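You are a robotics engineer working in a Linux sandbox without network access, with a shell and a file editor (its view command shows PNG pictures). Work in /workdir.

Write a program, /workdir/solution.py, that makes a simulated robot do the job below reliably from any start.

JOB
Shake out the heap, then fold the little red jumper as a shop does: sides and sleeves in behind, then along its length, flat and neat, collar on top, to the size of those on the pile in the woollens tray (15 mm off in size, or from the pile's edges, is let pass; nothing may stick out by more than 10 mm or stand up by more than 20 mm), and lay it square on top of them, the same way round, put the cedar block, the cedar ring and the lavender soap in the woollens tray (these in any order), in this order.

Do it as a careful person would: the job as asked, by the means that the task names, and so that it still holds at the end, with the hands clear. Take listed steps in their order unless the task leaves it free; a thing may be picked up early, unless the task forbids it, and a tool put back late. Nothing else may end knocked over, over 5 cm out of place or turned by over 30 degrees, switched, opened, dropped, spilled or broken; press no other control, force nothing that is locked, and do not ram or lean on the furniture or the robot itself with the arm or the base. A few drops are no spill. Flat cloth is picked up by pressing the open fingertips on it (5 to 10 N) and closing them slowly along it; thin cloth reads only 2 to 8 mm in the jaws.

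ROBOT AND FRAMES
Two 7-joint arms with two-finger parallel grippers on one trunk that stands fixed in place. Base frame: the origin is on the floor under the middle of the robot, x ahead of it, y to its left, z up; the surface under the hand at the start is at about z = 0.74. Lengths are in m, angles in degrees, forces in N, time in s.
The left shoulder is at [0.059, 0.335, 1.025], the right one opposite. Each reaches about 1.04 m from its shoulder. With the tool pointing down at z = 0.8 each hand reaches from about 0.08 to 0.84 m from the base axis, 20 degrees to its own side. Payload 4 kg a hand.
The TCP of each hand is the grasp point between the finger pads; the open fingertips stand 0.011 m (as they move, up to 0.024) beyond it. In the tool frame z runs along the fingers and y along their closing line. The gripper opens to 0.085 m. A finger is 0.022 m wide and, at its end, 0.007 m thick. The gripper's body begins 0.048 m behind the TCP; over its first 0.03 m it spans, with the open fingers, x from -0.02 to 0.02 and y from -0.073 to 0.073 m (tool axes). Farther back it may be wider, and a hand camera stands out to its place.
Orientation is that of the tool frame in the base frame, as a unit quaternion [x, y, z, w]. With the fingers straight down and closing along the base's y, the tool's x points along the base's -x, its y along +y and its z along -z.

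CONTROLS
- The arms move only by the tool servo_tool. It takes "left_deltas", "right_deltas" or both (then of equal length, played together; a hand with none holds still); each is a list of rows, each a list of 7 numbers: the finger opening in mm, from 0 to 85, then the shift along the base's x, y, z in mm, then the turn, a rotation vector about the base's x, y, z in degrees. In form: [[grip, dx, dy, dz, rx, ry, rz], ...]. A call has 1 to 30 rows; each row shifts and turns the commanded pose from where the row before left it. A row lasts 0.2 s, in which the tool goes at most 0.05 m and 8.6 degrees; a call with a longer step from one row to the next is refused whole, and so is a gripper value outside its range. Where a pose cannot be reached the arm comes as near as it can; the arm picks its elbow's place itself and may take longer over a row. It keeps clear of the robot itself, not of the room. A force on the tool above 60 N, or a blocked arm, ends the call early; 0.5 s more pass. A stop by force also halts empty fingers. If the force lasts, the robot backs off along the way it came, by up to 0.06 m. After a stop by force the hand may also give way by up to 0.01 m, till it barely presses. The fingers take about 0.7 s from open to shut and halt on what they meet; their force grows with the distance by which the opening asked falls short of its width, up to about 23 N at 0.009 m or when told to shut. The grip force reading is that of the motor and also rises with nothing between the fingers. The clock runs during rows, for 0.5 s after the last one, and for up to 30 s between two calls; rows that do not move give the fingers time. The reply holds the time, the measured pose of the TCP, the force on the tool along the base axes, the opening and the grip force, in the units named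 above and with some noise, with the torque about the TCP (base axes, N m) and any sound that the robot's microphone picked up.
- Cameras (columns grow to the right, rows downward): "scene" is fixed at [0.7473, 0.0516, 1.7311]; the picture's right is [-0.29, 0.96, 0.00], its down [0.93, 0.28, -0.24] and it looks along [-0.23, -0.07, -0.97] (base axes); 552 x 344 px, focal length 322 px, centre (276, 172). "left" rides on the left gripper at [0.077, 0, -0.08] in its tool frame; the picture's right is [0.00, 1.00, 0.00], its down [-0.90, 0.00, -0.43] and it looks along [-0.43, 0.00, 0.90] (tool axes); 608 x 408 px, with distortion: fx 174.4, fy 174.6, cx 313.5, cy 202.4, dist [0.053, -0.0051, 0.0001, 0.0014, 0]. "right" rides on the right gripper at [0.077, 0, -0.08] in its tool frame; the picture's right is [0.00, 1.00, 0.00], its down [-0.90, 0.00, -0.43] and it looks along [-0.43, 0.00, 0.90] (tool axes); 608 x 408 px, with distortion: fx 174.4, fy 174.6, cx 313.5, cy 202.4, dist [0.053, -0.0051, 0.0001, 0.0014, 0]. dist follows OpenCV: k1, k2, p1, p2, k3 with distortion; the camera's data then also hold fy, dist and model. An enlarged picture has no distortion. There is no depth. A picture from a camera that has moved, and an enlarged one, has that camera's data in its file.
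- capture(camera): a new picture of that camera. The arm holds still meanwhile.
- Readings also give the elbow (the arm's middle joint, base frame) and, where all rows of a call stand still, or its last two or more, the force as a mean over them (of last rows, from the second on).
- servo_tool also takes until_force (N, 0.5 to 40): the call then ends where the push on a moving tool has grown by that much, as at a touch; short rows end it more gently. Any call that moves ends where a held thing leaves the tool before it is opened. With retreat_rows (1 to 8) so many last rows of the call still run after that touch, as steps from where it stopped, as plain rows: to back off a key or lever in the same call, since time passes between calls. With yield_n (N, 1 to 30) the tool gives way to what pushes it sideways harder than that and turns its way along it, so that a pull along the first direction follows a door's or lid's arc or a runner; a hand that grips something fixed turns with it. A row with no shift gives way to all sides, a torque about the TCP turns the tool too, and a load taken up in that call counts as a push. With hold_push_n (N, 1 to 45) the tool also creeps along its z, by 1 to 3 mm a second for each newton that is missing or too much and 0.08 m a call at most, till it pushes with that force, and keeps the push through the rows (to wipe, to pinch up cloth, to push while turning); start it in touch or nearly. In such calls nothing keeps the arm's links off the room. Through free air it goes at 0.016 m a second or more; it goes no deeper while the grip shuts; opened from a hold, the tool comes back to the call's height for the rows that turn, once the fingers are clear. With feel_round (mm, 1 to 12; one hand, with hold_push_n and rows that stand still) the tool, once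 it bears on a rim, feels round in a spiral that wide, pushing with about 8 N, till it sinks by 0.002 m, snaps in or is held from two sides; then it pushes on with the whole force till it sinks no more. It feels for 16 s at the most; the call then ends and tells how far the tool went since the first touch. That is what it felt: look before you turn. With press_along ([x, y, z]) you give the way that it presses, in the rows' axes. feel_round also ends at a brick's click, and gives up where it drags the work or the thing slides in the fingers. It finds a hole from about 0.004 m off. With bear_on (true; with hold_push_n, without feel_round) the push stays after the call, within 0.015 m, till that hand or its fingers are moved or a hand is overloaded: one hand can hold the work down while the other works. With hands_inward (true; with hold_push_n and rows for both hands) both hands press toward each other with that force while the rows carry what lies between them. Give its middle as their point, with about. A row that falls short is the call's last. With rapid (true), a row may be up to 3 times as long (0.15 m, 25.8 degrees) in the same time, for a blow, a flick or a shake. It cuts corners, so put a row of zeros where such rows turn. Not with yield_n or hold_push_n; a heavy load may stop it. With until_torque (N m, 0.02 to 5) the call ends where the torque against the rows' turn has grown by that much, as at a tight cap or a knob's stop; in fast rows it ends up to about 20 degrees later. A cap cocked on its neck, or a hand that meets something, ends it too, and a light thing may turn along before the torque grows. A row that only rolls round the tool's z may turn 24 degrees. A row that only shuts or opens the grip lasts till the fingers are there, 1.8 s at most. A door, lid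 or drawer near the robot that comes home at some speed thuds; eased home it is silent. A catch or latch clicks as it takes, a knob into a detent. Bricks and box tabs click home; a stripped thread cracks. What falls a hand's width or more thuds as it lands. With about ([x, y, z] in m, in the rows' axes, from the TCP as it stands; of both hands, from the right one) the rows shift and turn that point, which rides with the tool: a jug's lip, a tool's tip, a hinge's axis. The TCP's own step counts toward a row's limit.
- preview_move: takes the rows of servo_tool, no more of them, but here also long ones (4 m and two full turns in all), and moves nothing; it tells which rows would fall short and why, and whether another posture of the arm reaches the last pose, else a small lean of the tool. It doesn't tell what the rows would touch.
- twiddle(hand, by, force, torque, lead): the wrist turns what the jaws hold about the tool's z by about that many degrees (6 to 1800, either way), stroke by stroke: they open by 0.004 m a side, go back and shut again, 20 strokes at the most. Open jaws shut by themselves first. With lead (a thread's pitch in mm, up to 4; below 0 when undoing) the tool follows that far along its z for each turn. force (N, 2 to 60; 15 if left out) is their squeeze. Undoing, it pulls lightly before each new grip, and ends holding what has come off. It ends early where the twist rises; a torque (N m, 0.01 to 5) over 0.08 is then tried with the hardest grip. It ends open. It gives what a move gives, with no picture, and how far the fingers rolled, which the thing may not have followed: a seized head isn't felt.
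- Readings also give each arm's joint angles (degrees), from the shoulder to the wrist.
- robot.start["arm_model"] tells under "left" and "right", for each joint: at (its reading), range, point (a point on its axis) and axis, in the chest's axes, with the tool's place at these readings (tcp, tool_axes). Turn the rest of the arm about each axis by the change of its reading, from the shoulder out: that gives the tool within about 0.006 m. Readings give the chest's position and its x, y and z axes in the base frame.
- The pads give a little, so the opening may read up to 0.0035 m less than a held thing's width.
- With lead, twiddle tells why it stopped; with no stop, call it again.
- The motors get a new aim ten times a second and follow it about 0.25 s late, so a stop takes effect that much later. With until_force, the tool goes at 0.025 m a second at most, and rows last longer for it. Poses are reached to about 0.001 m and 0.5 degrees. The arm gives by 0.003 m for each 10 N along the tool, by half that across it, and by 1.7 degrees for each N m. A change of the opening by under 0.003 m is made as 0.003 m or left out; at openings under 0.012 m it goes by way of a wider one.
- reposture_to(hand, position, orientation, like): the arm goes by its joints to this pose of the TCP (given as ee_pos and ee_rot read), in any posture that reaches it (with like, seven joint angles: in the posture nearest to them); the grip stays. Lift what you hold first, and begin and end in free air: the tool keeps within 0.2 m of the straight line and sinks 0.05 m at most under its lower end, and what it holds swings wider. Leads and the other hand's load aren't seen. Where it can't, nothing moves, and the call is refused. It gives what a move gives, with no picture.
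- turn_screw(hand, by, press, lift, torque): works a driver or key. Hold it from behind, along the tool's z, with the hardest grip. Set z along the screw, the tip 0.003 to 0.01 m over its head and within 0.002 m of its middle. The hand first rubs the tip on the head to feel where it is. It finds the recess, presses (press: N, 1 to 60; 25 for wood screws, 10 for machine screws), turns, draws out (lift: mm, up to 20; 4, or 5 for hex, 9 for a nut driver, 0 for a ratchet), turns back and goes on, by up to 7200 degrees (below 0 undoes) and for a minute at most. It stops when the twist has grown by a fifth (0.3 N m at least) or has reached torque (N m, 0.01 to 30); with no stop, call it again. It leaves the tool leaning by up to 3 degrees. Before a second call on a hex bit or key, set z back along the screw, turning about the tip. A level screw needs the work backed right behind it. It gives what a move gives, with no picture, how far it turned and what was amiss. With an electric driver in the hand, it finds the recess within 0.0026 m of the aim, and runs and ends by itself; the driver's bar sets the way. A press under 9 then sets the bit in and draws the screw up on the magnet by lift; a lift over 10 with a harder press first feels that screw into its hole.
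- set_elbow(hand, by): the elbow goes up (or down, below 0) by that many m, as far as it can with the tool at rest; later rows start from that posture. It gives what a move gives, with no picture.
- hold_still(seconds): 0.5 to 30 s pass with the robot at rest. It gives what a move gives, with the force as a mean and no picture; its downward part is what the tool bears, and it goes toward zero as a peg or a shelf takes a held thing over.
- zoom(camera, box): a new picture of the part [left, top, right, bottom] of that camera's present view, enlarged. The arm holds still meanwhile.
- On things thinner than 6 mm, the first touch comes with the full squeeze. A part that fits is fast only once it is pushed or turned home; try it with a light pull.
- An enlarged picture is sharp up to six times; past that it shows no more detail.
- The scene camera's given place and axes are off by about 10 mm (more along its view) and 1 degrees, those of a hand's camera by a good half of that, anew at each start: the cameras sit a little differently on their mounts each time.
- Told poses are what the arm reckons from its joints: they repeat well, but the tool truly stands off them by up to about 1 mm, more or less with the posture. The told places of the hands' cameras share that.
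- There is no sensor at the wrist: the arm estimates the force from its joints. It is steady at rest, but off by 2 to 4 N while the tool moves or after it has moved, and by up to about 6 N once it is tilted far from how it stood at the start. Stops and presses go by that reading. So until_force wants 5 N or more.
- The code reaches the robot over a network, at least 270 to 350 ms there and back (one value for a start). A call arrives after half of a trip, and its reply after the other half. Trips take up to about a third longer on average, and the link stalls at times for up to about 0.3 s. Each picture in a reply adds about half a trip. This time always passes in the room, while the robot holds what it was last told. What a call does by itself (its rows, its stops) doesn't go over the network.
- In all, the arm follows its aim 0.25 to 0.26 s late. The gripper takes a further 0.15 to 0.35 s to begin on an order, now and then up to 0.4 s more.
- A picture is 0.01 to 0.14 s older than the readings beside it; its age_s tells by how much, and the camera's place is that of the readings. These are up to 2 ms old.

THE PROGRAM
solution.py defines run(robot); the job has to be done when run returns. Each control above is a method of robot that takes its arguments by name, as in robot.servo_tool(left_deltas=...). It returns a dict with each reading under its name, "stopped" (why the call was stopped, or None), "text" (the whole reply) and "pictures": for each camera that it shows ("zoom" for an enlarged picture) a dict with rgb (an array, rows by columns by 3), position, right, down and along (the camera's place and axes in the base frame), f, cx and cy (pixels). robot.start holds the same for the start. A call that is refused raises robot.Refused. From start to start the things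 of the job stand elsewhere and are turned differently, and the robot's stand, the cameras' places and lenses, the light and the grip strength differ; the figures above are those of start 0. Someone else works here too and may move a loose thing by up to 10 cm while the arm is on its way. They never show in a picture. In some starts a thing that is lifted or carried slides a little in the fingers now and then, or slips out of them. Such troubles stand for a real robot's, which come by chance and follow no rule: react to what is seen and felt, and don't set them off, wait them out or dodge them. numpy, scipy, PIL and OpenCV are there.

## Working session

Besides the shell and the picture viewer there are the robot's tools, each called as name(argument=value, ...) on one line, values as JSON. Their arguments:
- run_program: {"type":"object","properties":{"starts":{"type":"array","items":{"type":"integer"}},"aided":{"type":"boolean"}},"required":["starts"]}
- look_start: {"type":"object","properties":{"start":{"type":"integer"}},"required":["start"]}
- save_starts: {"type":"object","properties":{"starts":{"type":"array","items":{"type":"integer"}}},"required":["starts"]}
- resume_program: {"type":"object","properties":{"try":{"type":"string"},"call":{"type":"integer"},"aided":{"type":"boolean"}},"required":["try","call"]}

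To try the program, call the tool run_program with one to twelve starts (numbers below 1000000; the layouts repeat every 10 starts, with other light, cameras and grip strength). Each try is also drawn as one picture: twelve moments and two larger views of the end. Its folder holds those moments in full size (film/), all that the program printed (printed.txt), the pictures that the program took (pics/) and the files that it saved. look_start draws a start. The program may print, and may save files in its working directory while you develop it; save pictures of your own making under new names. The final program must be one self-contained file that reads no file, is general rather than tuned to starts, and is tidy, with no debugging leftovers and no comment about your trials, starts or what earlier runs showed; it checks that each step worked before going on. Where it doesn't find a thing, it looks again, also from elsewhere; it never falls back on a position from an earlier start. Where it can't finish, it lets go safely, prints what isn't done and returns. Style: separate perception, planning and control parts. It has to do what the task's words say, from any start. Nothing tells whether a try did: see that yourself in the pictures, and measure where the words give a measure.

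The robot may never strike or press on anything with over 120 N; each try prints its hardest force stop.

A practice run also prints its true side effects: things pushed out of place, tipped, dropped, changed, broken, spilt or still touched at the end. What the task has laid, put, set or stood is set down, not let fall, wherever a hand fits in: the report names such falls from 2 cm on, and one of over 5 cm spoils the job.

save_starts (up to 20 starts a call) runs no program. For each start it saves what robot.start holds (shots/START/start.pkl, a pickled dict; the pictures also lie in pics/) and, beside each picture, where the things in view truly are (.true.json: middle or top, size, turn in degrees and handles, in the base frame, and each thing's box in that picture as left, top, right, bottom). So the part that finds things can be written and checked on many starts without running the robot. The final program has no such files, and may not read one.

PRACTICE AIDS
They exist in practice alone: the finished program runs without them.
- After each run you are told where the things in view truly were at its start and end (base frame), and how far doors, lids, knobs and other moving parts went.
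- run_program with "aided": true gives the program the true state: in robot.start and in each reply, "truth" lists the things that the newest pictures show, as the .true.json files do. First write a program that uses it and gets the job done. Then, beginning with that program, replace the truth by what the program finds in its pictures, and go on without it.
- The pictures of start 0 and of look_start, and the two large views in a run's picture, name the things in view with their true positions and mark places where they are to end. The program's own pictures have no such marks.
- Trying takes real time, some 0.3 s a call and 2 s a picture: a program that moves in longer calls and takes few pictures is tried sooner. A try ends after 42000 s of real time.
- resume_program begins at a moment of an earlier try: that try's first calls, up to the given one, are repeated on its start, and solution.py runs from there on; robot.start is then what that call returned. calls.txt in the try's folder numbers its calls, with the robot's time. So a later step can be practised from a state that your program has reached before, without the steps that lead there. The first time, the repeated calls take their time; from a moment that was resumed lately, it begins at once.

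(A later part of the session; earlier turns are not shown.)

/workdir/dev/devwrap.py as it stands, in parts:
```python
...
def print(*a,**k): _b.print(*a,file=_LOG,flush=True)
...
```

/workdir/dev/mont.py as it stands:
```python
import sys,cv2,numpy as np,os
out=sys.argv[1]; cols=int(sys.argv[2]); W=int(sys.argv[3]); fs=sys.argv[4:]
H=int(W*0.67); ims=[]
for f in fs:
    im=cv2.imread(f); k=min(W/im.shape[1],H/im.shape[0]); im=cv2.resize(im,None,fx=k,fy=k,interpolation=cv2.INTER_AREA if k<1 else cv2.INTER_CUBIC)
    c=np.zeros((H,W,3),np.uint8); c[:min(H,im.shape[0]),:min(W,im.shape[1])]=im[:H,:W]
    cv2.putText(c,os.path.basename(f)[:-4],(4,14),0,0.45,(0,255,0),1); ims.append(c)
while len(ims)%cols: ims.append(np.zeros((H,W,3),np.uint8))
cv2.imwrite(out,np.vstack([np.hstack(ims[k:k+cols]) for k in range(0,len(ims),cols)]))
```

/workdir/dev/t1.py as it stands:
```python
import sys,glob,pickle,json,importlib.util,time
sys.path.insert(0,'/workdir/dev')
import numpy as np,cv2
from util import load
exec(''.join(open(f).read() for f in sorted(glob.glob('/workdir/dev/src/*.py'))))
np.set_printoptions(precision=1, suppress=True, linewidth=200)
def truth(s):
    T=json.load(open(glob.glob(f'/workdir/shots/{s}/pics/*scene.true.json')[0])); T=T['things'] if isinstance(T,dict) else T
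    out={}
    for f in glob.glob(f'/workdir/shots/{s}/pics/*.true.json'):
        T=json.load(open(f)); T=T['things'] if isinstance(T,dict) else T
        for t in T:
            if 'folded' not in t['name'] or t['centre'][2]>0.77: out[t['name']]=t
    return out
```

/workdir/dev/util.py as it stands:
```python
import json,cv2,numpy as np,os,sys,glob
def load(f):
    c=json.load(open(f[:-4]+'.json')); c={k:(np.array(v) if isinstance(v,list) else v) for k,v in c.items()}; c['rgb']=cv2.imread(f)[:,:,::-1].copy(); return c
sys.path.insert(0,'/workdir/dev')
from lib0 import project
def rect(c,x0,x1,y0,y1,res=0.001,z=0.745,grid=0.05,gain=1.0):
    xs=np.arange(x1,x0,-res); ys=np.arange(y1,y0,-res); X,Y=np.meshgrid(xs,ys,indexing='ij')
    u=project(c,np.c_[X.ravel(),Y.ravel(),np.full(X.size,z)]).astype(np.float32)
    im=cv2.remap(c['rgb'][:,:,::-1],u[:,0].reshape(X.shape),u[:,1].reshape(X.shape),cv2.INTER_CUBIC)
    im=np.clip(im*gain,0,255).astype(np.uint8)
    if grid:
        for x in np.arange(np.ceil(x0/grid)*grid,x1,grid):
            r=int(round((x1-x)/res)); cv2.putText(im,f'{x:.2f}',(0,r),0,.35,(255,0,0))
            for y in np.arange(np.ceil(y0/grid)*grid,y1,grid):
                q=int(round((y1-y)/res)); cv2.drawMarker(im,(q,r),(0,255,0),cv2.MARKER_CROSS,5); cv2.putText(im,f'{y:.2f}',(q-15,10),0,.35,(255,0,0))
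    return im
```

View /workdir/start0/pics/000_scene.png

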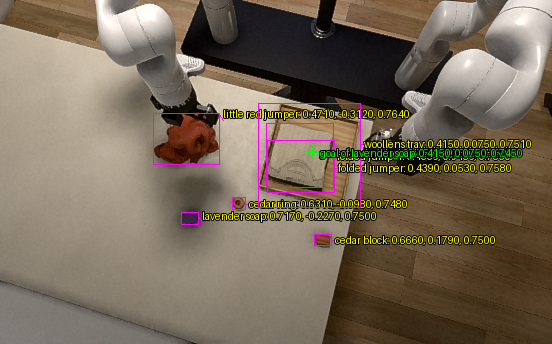

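```bash
cd /workdir; ls runs/006_start7 runs/006_start7/pics | head -100; cut -c1-260 runs/006_start7/log.txt | sed -n 18,140p
```

```text
runs/006_start7:
calls.txt
film
film.png
log.txt
pics
printed.txt
solution.py

runs/006_start7/pics:
000_left.json
000_left.png
000_right.json
000_right.png
000_scene.json
000_scene.png
006_left.json
006_left.png
009_left.json
009_left.png
011_left.json
011_left.png
014_left.json
014_left.png
018_right.json
018_right.png
020_right.json
020_right.png
023_right.json
023_right.png
025_right.json
025_right.png
029_left.json
029_left.png
034_right.json
034_right.png
042_right.json
042_right.png
044_right.json
044_right.png
050_left.json
050_left.png
052_left.json
052_left.png
067_right.json
067_right.png
068_zoom.json
068_zoom.png
080_right.json
080_right.png
081_zoom.json
081_zoom.png
092_right.json
092_right.png
093_zoom.json
093_zoom.png
101_right.json
101_right.png
102_zoom.json
102_zoom.png
110_right.json
110_right.png
111_zoom.json
111_zoom.png
119_right.json
119_right.png
120_zoom.json
120_zoom.png
129_right.json
129_right.png
130_zoom.json
130_zoom.png
138_right.json
138_right.png
139_zoom.json
139_zoom.png
147_right.json
147_right.png
148_zoom.json
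148_zoom.png
157_right.json
157_right.png
158_zoom.json
158_zoom.png
163_zoom.json
163_zoom.png
166_left.json
166_left.png
167_zoom.json
167_zoom.png
169_left.json
169_left.png
[17] capture right T [[0.377,-0.369,0.742],[0.375,-0.301,0.743],[0.463,-0.256,0.753],[0.527,-0.364,0.745]] [0.486, -0.276, 0.742] 0.2 0.81
[18] servo n5r 4s t=41.9 R[0.599,0.0,0.98] w85.2 F[3.5,0.7,-1.2] q[63,48,63,67,-39,72,-99]
[19] capture right T [[0.377,-0.369,0.742],[0.375,-0.301,0.743],[0.463,-0.256,0.753],[0.527,-0.364,0.745]] [0.486, -0.276, 0.742] 0.2 0.81
[20] servo n6r 6s t=46.0 R[0.401,-0.379,1.099] w85.2 F[1.3,1.2,1.1] q[-22,5,-15,92,1,83,7]
[21] servo n5r 8s t=50.1 L[0.37,0.021,1.12] w85.2 F[-1.4,-0.8,-1.1] q[35,18,-14,72,4,90,-49]
[22] capture left T [[0.377,-0.369,0.742],[0.375,-0.301,0.743],[0.463,-0.256,0.753],[0.527,-0.364,0.745]] [0.486, -0.276, 0.742] 0.2 0.81
Box(frame=Frame(origin=array([0.459, 0.055]), angle=np.float64(-3.4863951526488473)), size=array([0.17 , 0.176])) Box(frame=Frame(origin=array([0.444, 0.088]), angle=np.float64(-3.101744529569248)), size=array([0.265, 0.286])) {'left': array([-0.009, -0.006,  
[23] servo n3r 5s t=53.0 L[0.44,0.122,1.001] w85.2 F[-0.5,1.1,-0.3] q[-31,21,-66,107,13,47,22] R[0.4,-0.36,1.131] w85.2 F[0.0,1.6,-0.8] q[-24,-11,-13,104,-7,67,13]
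[24] repos n0 5s t=55.2 L[0.44,0.12,1.0] w85.2 F[-0.6,1.2,-1.5] q[-23,17,-54,107,4,46,30]
[25] repos n0 4s t=57.2 R[0.4,-0.359,1.13] w85.2 F[1.1,1.4,-1.7] q[-45,-12,-28,103,-12,68,19]
[26] capture right T [[0.377,-0.369,0.742],[0.375,-0.301,0.743],[0.463,-0.256,0.753],[0.527,-0.364,0.745]] [0.486, -0.276, 0.742] 0.2 0.81
[27] servo n10r 12s t=62.6 L[0.482,-0.304,0.845] w85.2 F[-0.7,-0.3,0.7] q[47,66,-30,38,28,65,-1] R[0.359,-0.711,1.041] w85.2 F[0.7,1.4,1.4] q[-62,35,-9,61,-3,97,54]
[28] servo n2 68s t=64.5 L[0.482,-0.304,0.787] w85.2 F[-1.2,0.4,-0.8] q[47,70,-29,42,29,58,-2]
[29] servo n1 206s t=68.0 L[0.481,-0.305,0.787] w8.4 F[0.1,0.2,-1.9] q[47,70,-29,42,29,59,-2]
[30] servo n17r 366s t=73.5 L[0.41,-0.39,1.317] w8.4 F[1.4,3.1,-0.9] q[52,28,-20,64,29,16,-21] R[0.359,-0.711,1.041] w85.2 F[1.5,1.0,1.0] q[-62,35,-9,61,-3,97,54]
[31] capture right T [[0.382,-0.448,1.007],[0.369,-0.4,1.064],[0.392,-0.355,1.225],[0.492,-0.453,1.173]] [0.417, -0.403, 1.174] 0.12 1.349
lowest 0.24304732529633777 L 0.3169526747036623
[32] servo n8r 164s t=77.0 L[0.416,-0.222,0.903] w8.4 F[0.0,0.7,-0.5] q[45,40,-17,83,13,34,0]
[33] capture right T [[0.396,-0.467,0.742],[0.371,-0.313,0.748],[0.373,-0.164,0.831],[0.487,-0.294,0.744]] [0.413, -0.173, 0.756] 0.22 0.915
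end [ 0.418 -0.453] -92.05129318901938
[34] servo n6r 138s t=80.1 R[0.417,-0.458,0.79] w70.5 F[1.3,0.7,1.0] q[-55,44,-33,111,10,40,108]
[35] servo n9 205s t=83.7 R[0.42,-0.461,0.766] w4.5 F[2.8,0.8,8.7] q[-54,46,-32,111,12,36,107]
pinch {'right': (70, 4.5, np.float64(8.7))}
[36] servo n14r 308s t=89.0 L[0.42,0.02,0.979] w85.2 F[0.5,0.7,-1.4] q[-38,52,-77,117,0,22,70] R[0.404,-0.296,1.549] w4.5 F[2.2,0.1,-0.9] q[-90,-1,-37,49,-80,109,51]
[37] capture left T [[0.415,-0.282,1.528],[0.49,-0.24,0.825],[0.4,-0.315,1.033],[0.487,-0.286,1.321]] [0.465, -0.279, 1.162] 0.08 1.561
lowest 0.043388735800861 L 0.746611264199139
[38] servo n6r 143s t=92.2 R[0.404,-0.475,1.326] w4.5 F[2.1,0.6,1.7] q[-99,12,-38,82,-62,105,97]
[39] capture left T [[0.416,-0.461,1.305],[0.469,-0.222,0.746],[0.407,-0.461,0.806],[0.485,-0.473,1.099]] [0.47, -0.46, 0.94] 0.15 1.338
end [ 0.446 -0.236] 83.7365936861117
[40] servo n6r 119s t=95.5 L[0.447,-0.232,0.79] w70.5 F[-1.6,0.9,-2.6] q[38,59,-25,66,12,45,39]
[41] servo n9 96s t=98.8 L[0.446,-0.231,0.766] w4.8 F[-3.3,-1.3,4.0] q[38,61,-25,67,12,42,40]
pinch {'left': (70, 4.8, np.float64(4.0))}
[42] servo n7r 80s t=101.4 L[0.391,-0.15,1.162] w4.8 F[-0.1,1.3,-1.2] q[58,31,-15,47,26,93,24] R[0.391,-0.847,1.162] w4.5 F[0.4,1.6,0.0] q[-74,42,-26,30,-1,100,146]
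[43] servo n23 191s t=107.0 L[0.391,-0.152,1.162] w4.8 F[1.2,-1.8,0.4] q[58,31,-15,47,25,92,24] R[0.389,-0.954,1.164] w4.5 F[1.1,4.7,-1.0] q[-80,42,-26,35,-2,79,151]
     text: stopped in row 23 (right hand): the force on the tool changed by as much as was asked; the commanded pose now lies on the row's line, as far along as the tool got
span 0.798418569138228
[44] servo n16r 161s t=111.3 L[0.549,-0.146,0.798] w4.8 F[-0.7,-2.9,0.3] q[32,60,-22,60,15,54,41] R[0.544,-0.945,0.794] w3.9 F[-0.1,3.0,2.3] q[-59,70,-16,36,8,59,140]
[45] servo n8 58s t=115.2 L[0.55,-0.143,0.867] w50.7 F[0.8,-0.9,-0.3] q[32,56,-23,55,13,63,41] R[0.543,-0.946,0.867] w50.1 F[0.2,2.4,-0.6] q[-59,67,-16,31,8,67,141]
[46] servo n5r 6s t=118.1 L[0.44,0.12,1.0] w85.2 F[-1.3,0.3,0.9] q[-3,12,-28,108,-9,46,42] R[0.379,-0.551,1.129] w85.2 F[0.3,0.1,1.0] q[-55,-1,-8,95,-15,72,49]
[47] repos n0 4s t=120.2 L[0.44,0.12,1.0] w85.2 F[-0.5,-1.1,-0.7] q[-23,17,-54,107,4,46,30]
[48] repos n0 2s t=121.3 R[0.38,-0.55,1.13] w85.2 F[0.5,1.0,-0.6] q[-55,0,-8,95,-15,72,49]
[49] capture right T [[0.55,-0.978,0.75],[0.562,-0.292,0.748],[0.513,-0.455,0.742],[0.461,-0.745,0.742]] [0.427, -0.593, 0.742] 0.58 0.77
[50] zoom right
hem (Frame(origin=array([ 0.368, -0.575]), angle=-15.410391438149688), 0.24272669816070913)
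[51] servo n10r 9s t=126.0 L[0.403,-0.463,0.796] w32.4 F[-0.7,-0.7,-1.1] q[52,76,-36,38,26,38,17] R[0.346,-0.681,0.796] w31.5 F[2.0,-0.5,-0.4] q[-66,43,-16,97,4,47,126]
[52] servo n8 322s t=134.7 L[0.406,-0.464,0.768] w2.7 F[-0.7,0.5,5.8] q[53,78,-35,38,26,35,17] R[0.35,-0.683,0.767] w3.3 F[2.5,-0.8,8.5] q[-66,46,-15,98,4,43,126]
pinch {'left': (32, 2.7, np.float64(5.8)), 'right': (32, 3.3, np.float64(8.5))}
[53] servo n28r 189s t=142.1 L[0.266,-0.279,0.776] w2.7 F[1.2,3.1,0.2] q[77,53,-8,84,52,38,-29] R[0.265,-0.5,0.776] w3.3 F[2.1,2.3,1.3] q[-101,45,-41,143,-5,3,167]
[54] servo n7 73s t=145.6 L[0.266,-0.28,0.825] w30.0 F[-0.6,2.2,-1.6] q[76,49,-11,82,49,43,-24] R[0.265,-0.5,0.826] w30.3 F[2.6,1.8,0.5] q[-110,37,-52,141,2,15,155]
[55] servo n5r 11s t=150.6 L[0.44,0.12,0.999] w85.2 F[-0.5,1.6,0.0] q[-11,13,-36,108,-6,46,40] R[0.41,-0.389,1.131] w85.2 F[1.6,0.5,-0.1] q[-174,9,-159,102,-2,67,15]
[56] repos n0 4s t=152.3 L[0.44,0.12,1.0] w85.2 F[-1.0,-1.0,-1.3] q[-23,16,-53,107,3,46,31]
[57] repos n0 15s t=159.8 R[0.41,-0.39,1.13] w85.2 F[1.2,0.7,0.2] q[-51,-9,-29,101,-13,68,24]
[58] capture right T [[0.625,-0.484,0.748],[0.689,-0.205,0.748],[0.561,-0.254,0.751],[0.556,-0.498,0.752]] [0.598, -0.395, 0.742] 0.77 0.783
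[59] zoom right
hem (Frame(origin=array([ 0.263, -0.388]), angle=-1.0479766460064894), 0.2460411550940208)
shoulder edge left -0.012
shoulder edge right -0.0030000000000000027
[60] servo n8r 27s t=164.4 L[0.577,-0.303,0.797] w32.4 F[-0.5,1.8,1.2] q[42,72,-27,36,25,52,6] R[0.585,-0.483,0.796] w32.4 F[1.8,1.7,0.3] q[-38,50,-28,86,16,47,69]
[61] servo n8 268s t=172.7 L[0.576,-0.304,0.767] w3.3 F[-2.2,-0.5,3.9] q[41,74,-29,38,27,48,5] R[0.586,-0.484,0.767] w3.3 F[2.7,0.2,9.2] q[-37,53,-27,86,17,44,69]
pinch {'left': (32, 3.3, np.float64(3.9)), 'right': (32, 3.3, np.float64(9.2))}
[62] servo n27r 237s t=180.1 L[0.29,-0.298,0.774] w3.3 F[0.2,1.9,1.4] q[72,55,-13,82,59,37,-16] R[0.291,-0.482,0.775] w2.4 F[2.4,0.4,1.2] q[-98,48,-45,142,38,4,134]
[63] servo n7 80s t=183.0 L[0.29,-0.298,0.824] w30.0 F[-0.1,2.4,-1.6] q[70,51,-17,81,55,42,-10] R[0.291,-0.482,0.824] w30.3 F[2.9,-0.1,-1.1] q[-108,44,-62,140,32,17,134]
[64] servo n5r 9s t=187.2 L[0.439,0.119,1.0] w85.2 F[0.5,-1.2,0.4] q[-16,14,-44,108,-2,45,36] R[0.39,-0.39,1.13] w85.2 F[1.4,1.8,0.6] q[-175,11,-161,104,-1,67,15]
[65] repos n0 3s t=188.6 L[0.44,0.12,1.0] w85.2 F[1.0,1.5,-0.1] q[-23,16,-54,107,3,46,31]
[66] repos n0 14s t=195.6 R[0.39,-0.391,1.13] w85.2 F[0.5,0.2,1.8] q[-49,-12,-25,103,-14,70,26]
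[67] capture right T [[0.629,-0.533,0.742],[0.589,-0.247,0.741],[0.341,-0.257,0.764],[0.353,-0.513,0.767]] [0.264, -0.388, 0.744] 0.7 0.77
[68] zoom right
hem (Frame(origin=array([ 0.624, -0.373]), angle=-172.71104767638985), 0.26010190310722453)
cuff op 1 [0.16  0.015] [0.105 0.287]
[69] servo n7r 6s t=199.3 R[0.616,-0.532,0.788] w66.3 F[3.5,1.0,1.5] q[-29,54,-18,72,18,56,4]
[70] servo n9 61s t=202.6 R[0.62,-0.53,0.766] w4.5 F[1.7,4.1,9.3] q[-29,56,-18,72,18,53,4]
pinch {'right': (66, 4.5, np.float64(9.3))}
[71] servo n10 66s t=205.4 R[0.572,-0.358,0.783] w3.9 F[1.1,0.3,1.4] q[-14,47,-18,92,19,45,-16]
   carried w 3.9
[72] servo n7 58s t=208.2 R[0.572,-0.359,0.834] w24.0 F[0.6,0.0,-0.8] q[-15,42,-20,90,17,51,-15]
[73] servo n3r 6s t=210.0 R[0.39,-0.389,1.13] w85.2 F[3.4,2.5,-0.9] q[-40,-12,-18,104,-12,68,24]
[74] repos n0 3s t=211.3 R[0.39,-0.39,1.13] w85.2 F[1.6,2.2,0.7] q[-47,-12,-23,104,-14,69,26]
[75] capture right T [[0.586,-0.358,0.752],[0.589,-0.247,0.741],[0.341,-0.257,0.764],[0.362,-0.478,0.773]] [0.264, -0.389, 0.744] 0.64 0.777
[76] zoom right
sleeve op 1 1 0.0968159006111273 0.24
[77] servo n6r 19s t=214.9 R[0.396,-0.488,0.794] w36.3 F[3.2,0.5,0.2] q[-37,34,-16,119,19,29,14]
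[78] servo n8 236s t=223.2 R[0.399,-0.487,0.769] w6.3 F[1.2,2.3,21.1] q[-35,37,-14,120,20,25,13]
pinch {'right': (36, 6.3, np.float64(21.1))}
[79] servo n4 47s t=225.3 R[0.396,-0.483,0.775] w4.8 F[1.5,-1.2,-0.4] q[7,36,21,130,35,12,-17]
   carried w 4.8
[80] servo n7 51s t=228.3 R[0.396,-0.483,0.826] w23.7 F[-0.7,-0.8,-1.8] q[4,27,16,128,32,23,-11]
[81] servo n3r 4s t=230.5 R[0.39,-0.39,1.129] w85.2 F[1.6,0.9,-1.1] q[-7,-12,6,105,-3,67,14]
[82] repos n0 5s t=233.3 R[0.39,-0.39,1.13] w85.2 F[0.2,-1.0,-0.3] q[-48,-12,-25,104,-14,69,26]
[83] capture right T [[0.587,-0.36,0.75],[0.589,-0.247,0.741],[0.347,-0.266,0.764],[0.372,-0.474,0.759]] [0.268, -0.397, 0.744] 0.64 0.772
[84] zoom right
hem op 1 3 0.11800000000000001
[85] servo n7r 5s t=237.0 R[0.579,-0.489,0.794] w30.3 F[0.5,1.8,1.7] q[-29,49,-21,84,20,51,9]
[86] servo n8 60s t=240.8 R[0.58,-0.488,0.766] w2.7 F[1.3,3.9,8.5] q[-28,52,-20,84,21,47,9]
pinch {'right': (30, 2.7, np.float64(8.5))}
[87] servo n4 33s t=242.4 R[0.572,-0.436,0.774] w2.7 F[1.9,-0.1,1.5] q[-23,49,-19,89,20,46,3]
   carried w 2.7
[88] servo n7 67s t=245.2 R[0.572,-0.436,0.825] w24.0 F[-0.4,2.7,-2.2] q[-24,44,-21,87,18,52,5]
[89] servo n3r 4s t=247.0 R[0.39,-0.39,1.13] w84.9 F[1.3,1.3,1.2] q[-47,-12,-24,104,-13,69,26]
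[90] repos n0 2s t=248.1 R[0.39,-0.39,1.13] w84.9 F[1.1,1.2,1.3] q[-47,-12,-24,103,-13,69,25]
[91] capture right T [[0.589,-0.369,0.75],[0.589,-0.247,0.741],[0.348,-0.267,0.763],[0.371,-0.478,0.761]] [0.268, -0.397, 0.744] 0.62 0.771
[92] zoom right
sleeve op -1 1 -0.17537933961676383 0.24
[93] servo n6r 7s t=252.0 R[0.364,-0.24,0.794] w36.0 F[0.1,-1.2,-0.4] q[-2,31,-25,129,30,25,-40]
[94] servo n8 71s t=255.8 R[0.365,-0.241,0.766] w3.6 F[1.2,-2.7,15.4] q[3,35,-18,130,34,19,-44]
pinch {'right': (36, 3.6, np.float64(15.4))}
[95] servo n8 62s t=258.2 R[0.385,-0.4,0.776] w3.6 F[1.3,1.2,0.3] q[-57,48,-44,118,23,36,9]
   carried w 3.6
[96] servo n7 48s t=260.9 R[0.385,-0.4,0.827] w23.7 F[2.2,1.2,-1.3] q[-62,42,-50,117,19,44,9]
[97] servo n3r 12s t=264.4 R[0.39,-0.39,1.13] w85.2 F[2.0,1.4,0.5] q[-93,-22,-48,103,-31,78,48]
[98] repos n0 6s t=267.3 R[0.389,-0.39,1.129] w85.2 F[1.0,2.1,0.7] q[-49,-12,-25,104,-14,69,26]
[99] capture right T [[0.589,-0.369,0.75],[0.536,-0.228,0.741],[0.355,-0.403,0.754],[0.371,-0.477,0.761]] [0.269, -0.396, 0.742] 0.48 0.793
[100] zoom right
cuff op -1 [-0.154  0.069] [-0.004  0.271]
[101] servo n7r 6s t=271.0 R[0.528,-0.236,0.789] w66.0 F[1.5,-0.4,-0.3] q[-8,46,-31,98,32,45,6]
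[102] servo n9 40s t=274.2 R[0.528,-0.235,0.764] w4.5 F[1.0,2.3,6.6] q[-7,48,-29,99,33,41,5]
pinch {'right': (66, 4.5, np.float64(6.6))}
[103] servo n10 85s t=277.1 R[0.578,-0.398,0.785] w4.5 F[1.4,1.8,1.1] q[-26,50,-31,89,32,50,27]
   carried w 4.5
[104] servo n7 52s t=279.8 R[0.577,-0.398,0.835] w24.3 F[2.7,0.3,-1.0] q[-27,46,-35,87,30,56,28]
[105] servo n3r 5s t=281.7 R[0.391,-0.389,1.132] w85.2 F[3.8,-0.5,-1.2] q[-59,-13,-32,103,-16,70,30]
[106] repos n0 3s t=283.2 R[0.39,-0.39,1.13] w85.2 F[1.9,1.6,-1.1] q[-50,-12,-26,104,-14,70,27]
[107] capture right T [[0.59,-0.368,0.75],[0.581,-0.392,0.746],[0.357,-0.403,0.751],[0.371,-0.477,0.761]] [0.269, -0.396, 0.742] 0.45 0.782
[108] zoom right
```

```bash
cd /workdir/runs/006_start7/pics; python3 /workdir/dev/mont.py /tmp/a.png 4 480 067_right.png 068_zoom.png 081_zoom.png 093_zoom.png 102_zoom.png 111_zoom.png 120_zoom.png 130_zoom.png 139_zoom.png 148_zoom.png 158_zoom.png 167_zoom.png; ls ../calls.txt; cat ../printed.txt | head -30
```

```text
../calls.txt
```

View /tmp/a.png

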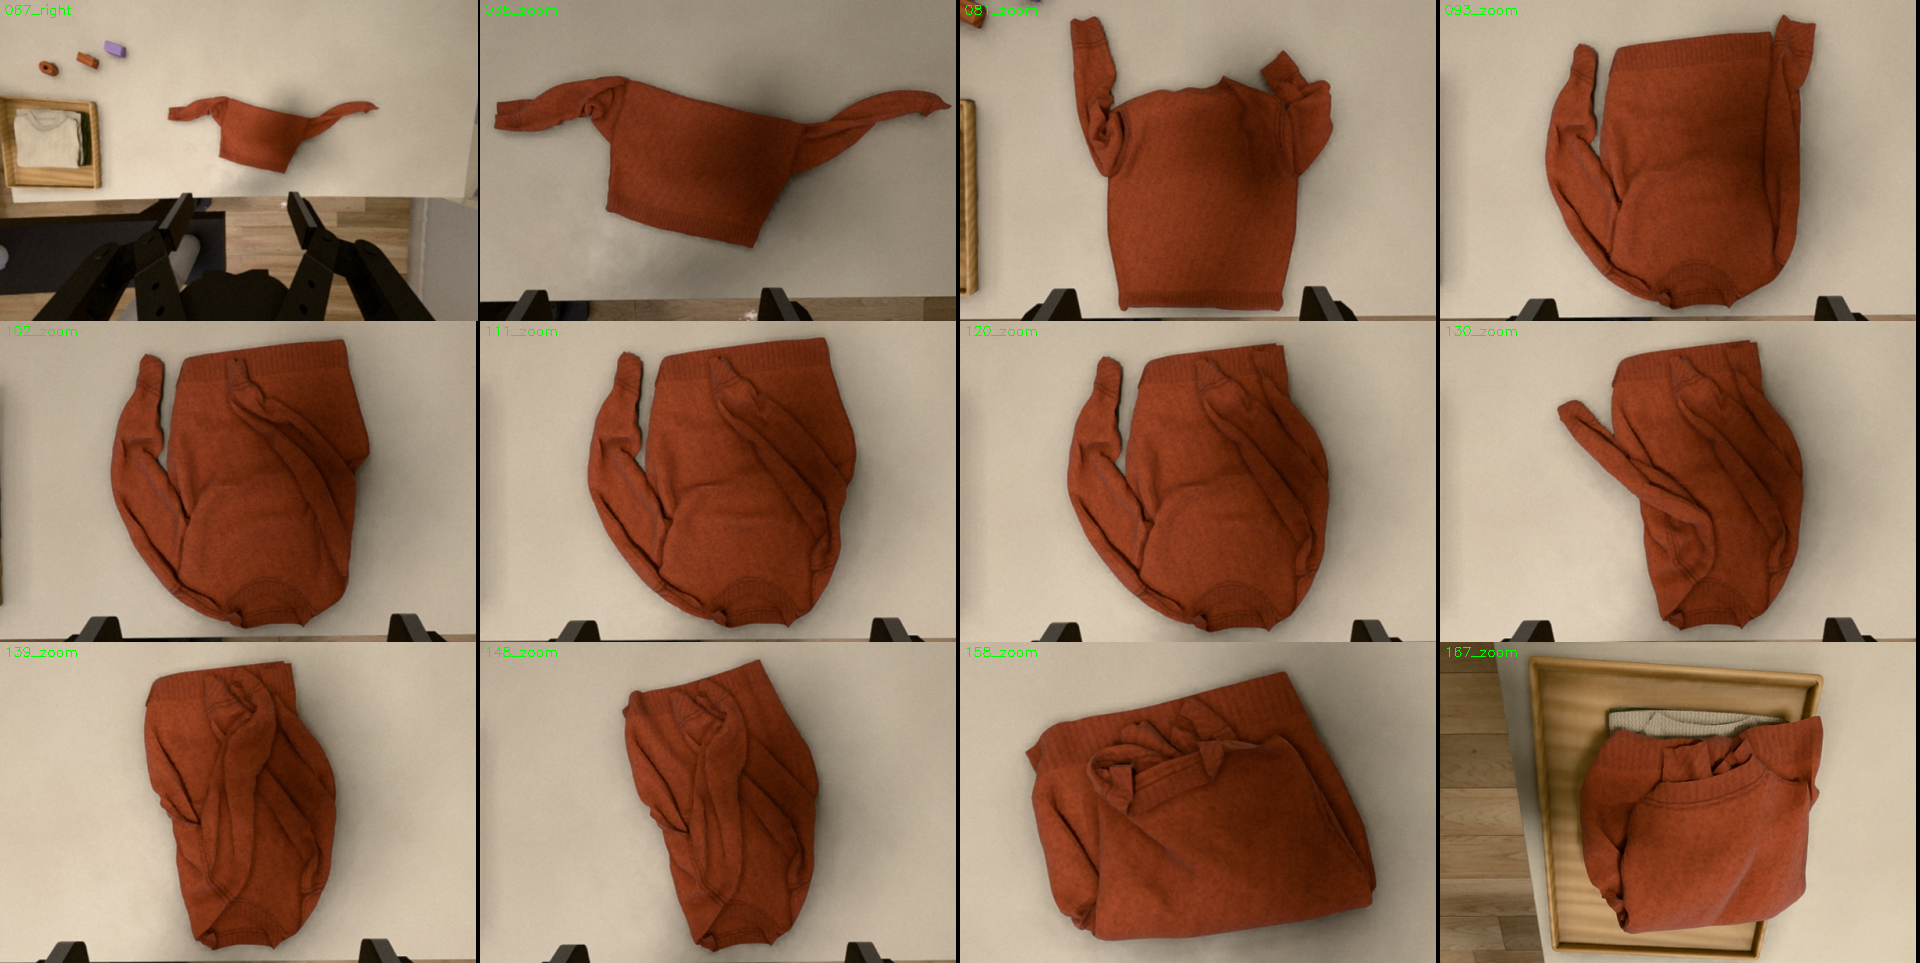

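```bash
cd /workdir; cut -c1-250 runs/006_start7/log.txt | sed -n '141,200p'; cd dev; cat > t7.py <<'E'
exec(open('t1.py').read())
np.set_printoptions(precision=3)
for s in range(10):
    T=truth(s); print(s,*[f"{k[:9]}:{np.array(v.get('centre',v.get('middle')))[:2]} {v.get('turn',v.get('turn_deg',''))}" for k,v in T.items()])
print(T)
E
python3 t7.py
```

```text
hem op -1 0 0.079
[109] servo n7r 5s t=287.0 R[0.601,-0.304,0.794] w30.0 F[0.4,1.9,0.9] q[-13,50,-27,84,26,52,-15]
[110] servo n8 67s t=291.1 R[0.604,-0.306,0.766] w3.6 F[2.3,0.6,9.3] q[-12,53,-25,85,27,48,-16]
pinch {'right': (30, 3.6, np.float64(9.3))}
[111] servo n4 29s t=292.7 R[0.598,-0.28,0.774] w3.6 F[2.2,0.0,0.7] q[-10,52,-26,85,27,49,-18]
   carried w 3.6
[112] servo n7 40s t=295.3 R[0.598,-0.28,0.824] w23.7 F[0.9,0.5,0.6] q[-10,48,-28,83,24,55,-16]
[113] servo n4r 3s t=297.3 R[0.39,-0.39,1.129] w84.9 F[0.2,2.0,-1.3] q[-49,-12,-25,104,-15,69,27]
[114] repos n0 3s t=298.4 R[0.39,-0.391,1.13] w84.9 F[0.6,1.9,-1.6] q[-49,-12,-25,104,-14,69,26]
[115] capture right T [[0.592,-0.332,0.75],[0.587,-0.358,0.747],[0.361,-0.402,0.75],[0.383,-0.47,0.76]] [0.272, -0.401, 0.742] 0.48 0.78
[116] zoom right
[117] servo n8r 8s t=303.3 L[0.288,-0.339,0.796] w39.9 F[-0.4,-0.2,-0.5] q[55,58,-29,71,33,36,-8] R[0.325,-0.486,0.796] w39.6 F[1.3,1.7,1.4] q[-60,39,-22,116,-2,44,139]
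[118] servo n8 184s t=311.5 L[0.289,-0.339,0.767] w4.5 F[-0.3,-0.2,5.4] q[56,60,-27,72,34,32,-9] R[0.328,-0.488,0.769] w6.0 F[5.2,1.3,13.5] q[-59,43,-21,117,0,39,139]
pinch {'left': (40, 4.5, np.float64(5.4)), 'right': (40, 6.0, np.float64(13.5))}
[119] servo n13 149s t=315.7 L[0.554,-0.302,0.784] w3.9 F[-1.4,-0.1,-1.5] q[37,74,-37,39,24,51,29] R[0.575,-0.458,0.784] w2.1 F[2.8,0.3,0.4] q[-40,60,-28,72,2,65,119]
[120] servo n7 83s t=318.5 L[0.554,-0.302,0.834] w26.1 F[-0.9,0.2,0.1] q[37,70,-37,37,23,56,29] R[0.574,-0.458,0.834] w26.1 F[3.6,0.1,-1.9] q[-41,56,-29,71,1,70,118]
[121] servo n5r 11s t=321.8 L[0.44,0.119,1.001] w85.2 F[1.4,0.6,0.5] q[-21,16,-51,107,3,46,31] R[0.431,-0.389,1.131] w85.2 F[2.6,1.7,0.2] q[-29,-6,-14,100,-7,66,17]
[122] repos n0 2s t=323.0 L[0.44,0.12,1.001] w84.9 F[-0.6,0.7,-1.0] q[-23,16,-53,107,4,46,30]
[123] repos n0 3s t=324.8 R[0.43,-0.391,1.13] w85.2 F[3.4,1.6,-0.8] q[-46,-6,-28,99,-10,67,20]
[124] capture right T [[0.586,-0.338,0.749],[0.581,-0.366,0.748],[0.544,-0.382,0.764],[0.538,-0.428,0.747]] [0.535, -0.357, 0.776] 0.28 0.788
[125] zoom right
[126] servo n8r 24s t=329.9 L[0.556,-0.283,0.798] w44.1 F[0.6,2.1,0.6] q[61,71,0,38,29,58,-71] R[0.59,-0.455,0.796] w44.4 F[0.2,1.0,-1.7] q[-26,50,-23,84,23,52,4]
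[127] servo n8 269s t=338.4 L[0.556,-0.286,0.771] w6.3 F[1.6,-3.0,4.1] q[61,72,1,39,30,54,-73] R[0.591,-0.451,0.768] w5.7 F[1.2,6.1,10.0] q[-26,52,-23,84,23,48,3]
pinch {'left': (44, 6.3, np.float64(4.1)), 'right': (44, 5.7, np.float64(10.0))}
span 0.17408690358553683
[128] servo n21 118s t=343.6 L[0.368,0.152,1.013] w4.8 F[-0.8,-0.7,-1.1] q[-5,7,-27,107,-9,62,-5] R[0.358,-0.029,1.014] w4.5 F[1.2,4.4,-1.3] q[2,18,-48,99,7,59,-44]
[129] zoom scene
[130] servo n11 88s t=347.1 L[0.506,0.144,0.832] w4.8 F[-1.0,-2.3,-1.0] q[0,39,-22,100,3,40,-6] R[0.496,-0.038,0.831] w4.5 F[-1.0,3.7,1.2] q[6,44,-35,94,22,42,-40]
[131] servo n13r 43s t=352.1 L[0.391,0.109,1.05] w85.2 F[0.4,0.6,-0.7] q[17,14,-21,91,5,76,-39] R[0.42,-0.299,1.051] w50.4 F[0.5,1.3,-1.5] q[-28,11,-40,96,7,76,-13]
[132] capture left T [[0.514,0.066,0.813],[0.496,0.048,0.814],[0.433,0.056,0.821],[0.445,-0.005,0.813]] [0.492, 0.064, 0.823] 0.26 0.848
[133] zoom left
[134] servo n5r 5s t=355.9 L[0.464,0.154,0.929] w85.2 F[-1.4,0.6,-0.6] q[-50,60,-79,110,20,41,64]
[135] capture left T [[0.514,0.066,0.813],[0.496,0.048,0.814],[0.433,0.056,0.821],[0.445,-0.005,0.813]] [0.492, 0.064, 0.823] 0.26 0.848
real 6112
0 little re:[ 0.471 -0.312]  cedar blo:[0.666 0.179]  woollens :[0.415 0.075]  cedar rin:[ 0.631 -0.098]  lavender :[ 0.717 -0.227]  folded ju:[0.435 0.045] 
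1 little re:[ 0.471 -0.312]  cedar blo:[0.66  0.085]  woollens :[0.418 0.028]  cedar rin:[ 0.698 -0.065]  lavender :[0.693 0.004]  folded ju:[ 0.435 -0.004] 
2 little re:[ 0.464 -0.33 ]  cedar blo:[0.716 0.087]  woollens :[0.417 0.051]  cedar rin:[ 0.626 -0.067]  lavender :[ 0.699 -0.081]  folded ju:[0.434 0.019] 
3 little re:[ 0.464 -0.33 ]  cedar blo:[0.713 0.145]  woollens :[0.429 0.034]  cedar rin:[ 0.747 -0.148]  lavender :[ 0.632 -0.105]  folded ju:[0.449 0.005] 
4 little re:[ 0.464 -0.33 ]  cedar blo:[0.733 0.167]  woollens :[0.412 0.092]  cedar rin:[0.624 0.024]  lavender :[ 0.7   -0.191]  folded ju:[0.43  0.061] 
5 little re:[ 0.459 -0.318]  cedar blo:[0.636 0.142]  woollens :[0.413 0.005]  cedar rin:[0.697 0.074]  lavender :[ 0.679 -0.115]  folded ju:[ 0.431 -0.026] 
6 little re:[ 0.459 -0.318]  cedar blo:[0.639 0.173]  woollens :[0.429 0.065]  cedar rin:[0.694 0.071]  lavender :[ 0.692 -0.176]  folded ju:[0.451 0.037] 
7 little re:[ 0.464 -0.33 ]  cedar blo:[ 0.706 -0.055]  woollens :[0.442 0.087]  cedar rin:[0.68  0.065]  lavender :[ 0.741 -0.14 ]  folded ju:[0.459 0.056] 
8 little re:[ 0.459 -0.317]  cedar blo:[0.69  0.035]  woollens :[0.418 0.036]  cedar rin:[ 0.648 -0.092]  lavender :[ 0.737 -0.231]  folded ju:[0.438 0.006] 
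9 little re:[ 0.471 -0.312]  cedar blo:[0.661 0.156]  woollens :[0.422 0.082]  cedar rin:[ 0.654 -0.016]  lavender :[ 0.697 -0.087]  folded ju:[0.445 0.054] 
{'little red jumper': {'name': 'little red jumper', 'centre': [0.471, -0.312, 0.764], 'corners': [[0.374, -0.371, 0.742], [0.549, -0.41, 0.742], [0.545, -0.265, 0.743], [0.426, -0.243, 0.753]], 'top_z': 0.828, 'own_corners': [[0.484, -0.216, 0.745], [0.559, -0.398, 0.743], [0.496, -0.355, 0.748], [0.416, -0.318, 0.743]], 'lies_open': 0.2, 'neck': [0.537, -0.288, 0.741], 'box': [-7, 99, 106, 194]}, 'cedar block': {'name': 'cedar block', 'centre': [0.661, 0.156, 0.75], 'size': [0.045, 0.028, 0.02], 'yaw': -52.0, 'tilt': 0, 'foot_top_z': [0.74, 0.76], 'box': [260, 216, 278, 233]}, 'woollens tray': {'name': 'woollens tray', 'centre': [0.422, 0.082, 0.751], 'size': [0.27, 0.29, 0.022], 'yaw': -83.0, 'tilt': 0, 'foot_top_z': [0.74, 0.762], 'box': [121, 35, 294, 200]}, 'cedar ring': {'name': 'cedar ring', 'centre': [0.654, -0.016, 0.748], 'size': [0.038, 0.036, 0.017], 'yaw': 75.0, 'tilt': 0, 'foot_top_z': [0.74, 0.757], 'box': [200, 215, 217, 229]}, 'lavender soap': {'name': 'lavender soap', 'centre': [0.697, -0.087, 0.75], 'size': [0.05, 0.032, 0.02], 'yaw': -78.0, 'tilt': 0, 'foot_top_z': [0.74, 0.76], 'box': [176, 227, 198, 241]}, 'folded jumper': {'name': 'folded jumper', 'centre': [0.445, 0.054, 0.783], 'size': [0.184, 0.183, 0.026], 'yaw': -82.0, 'tilt': 0, 'foot_top_z': [0.771, 0.796], 'box': [147, 92, 260, 188]}}
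```

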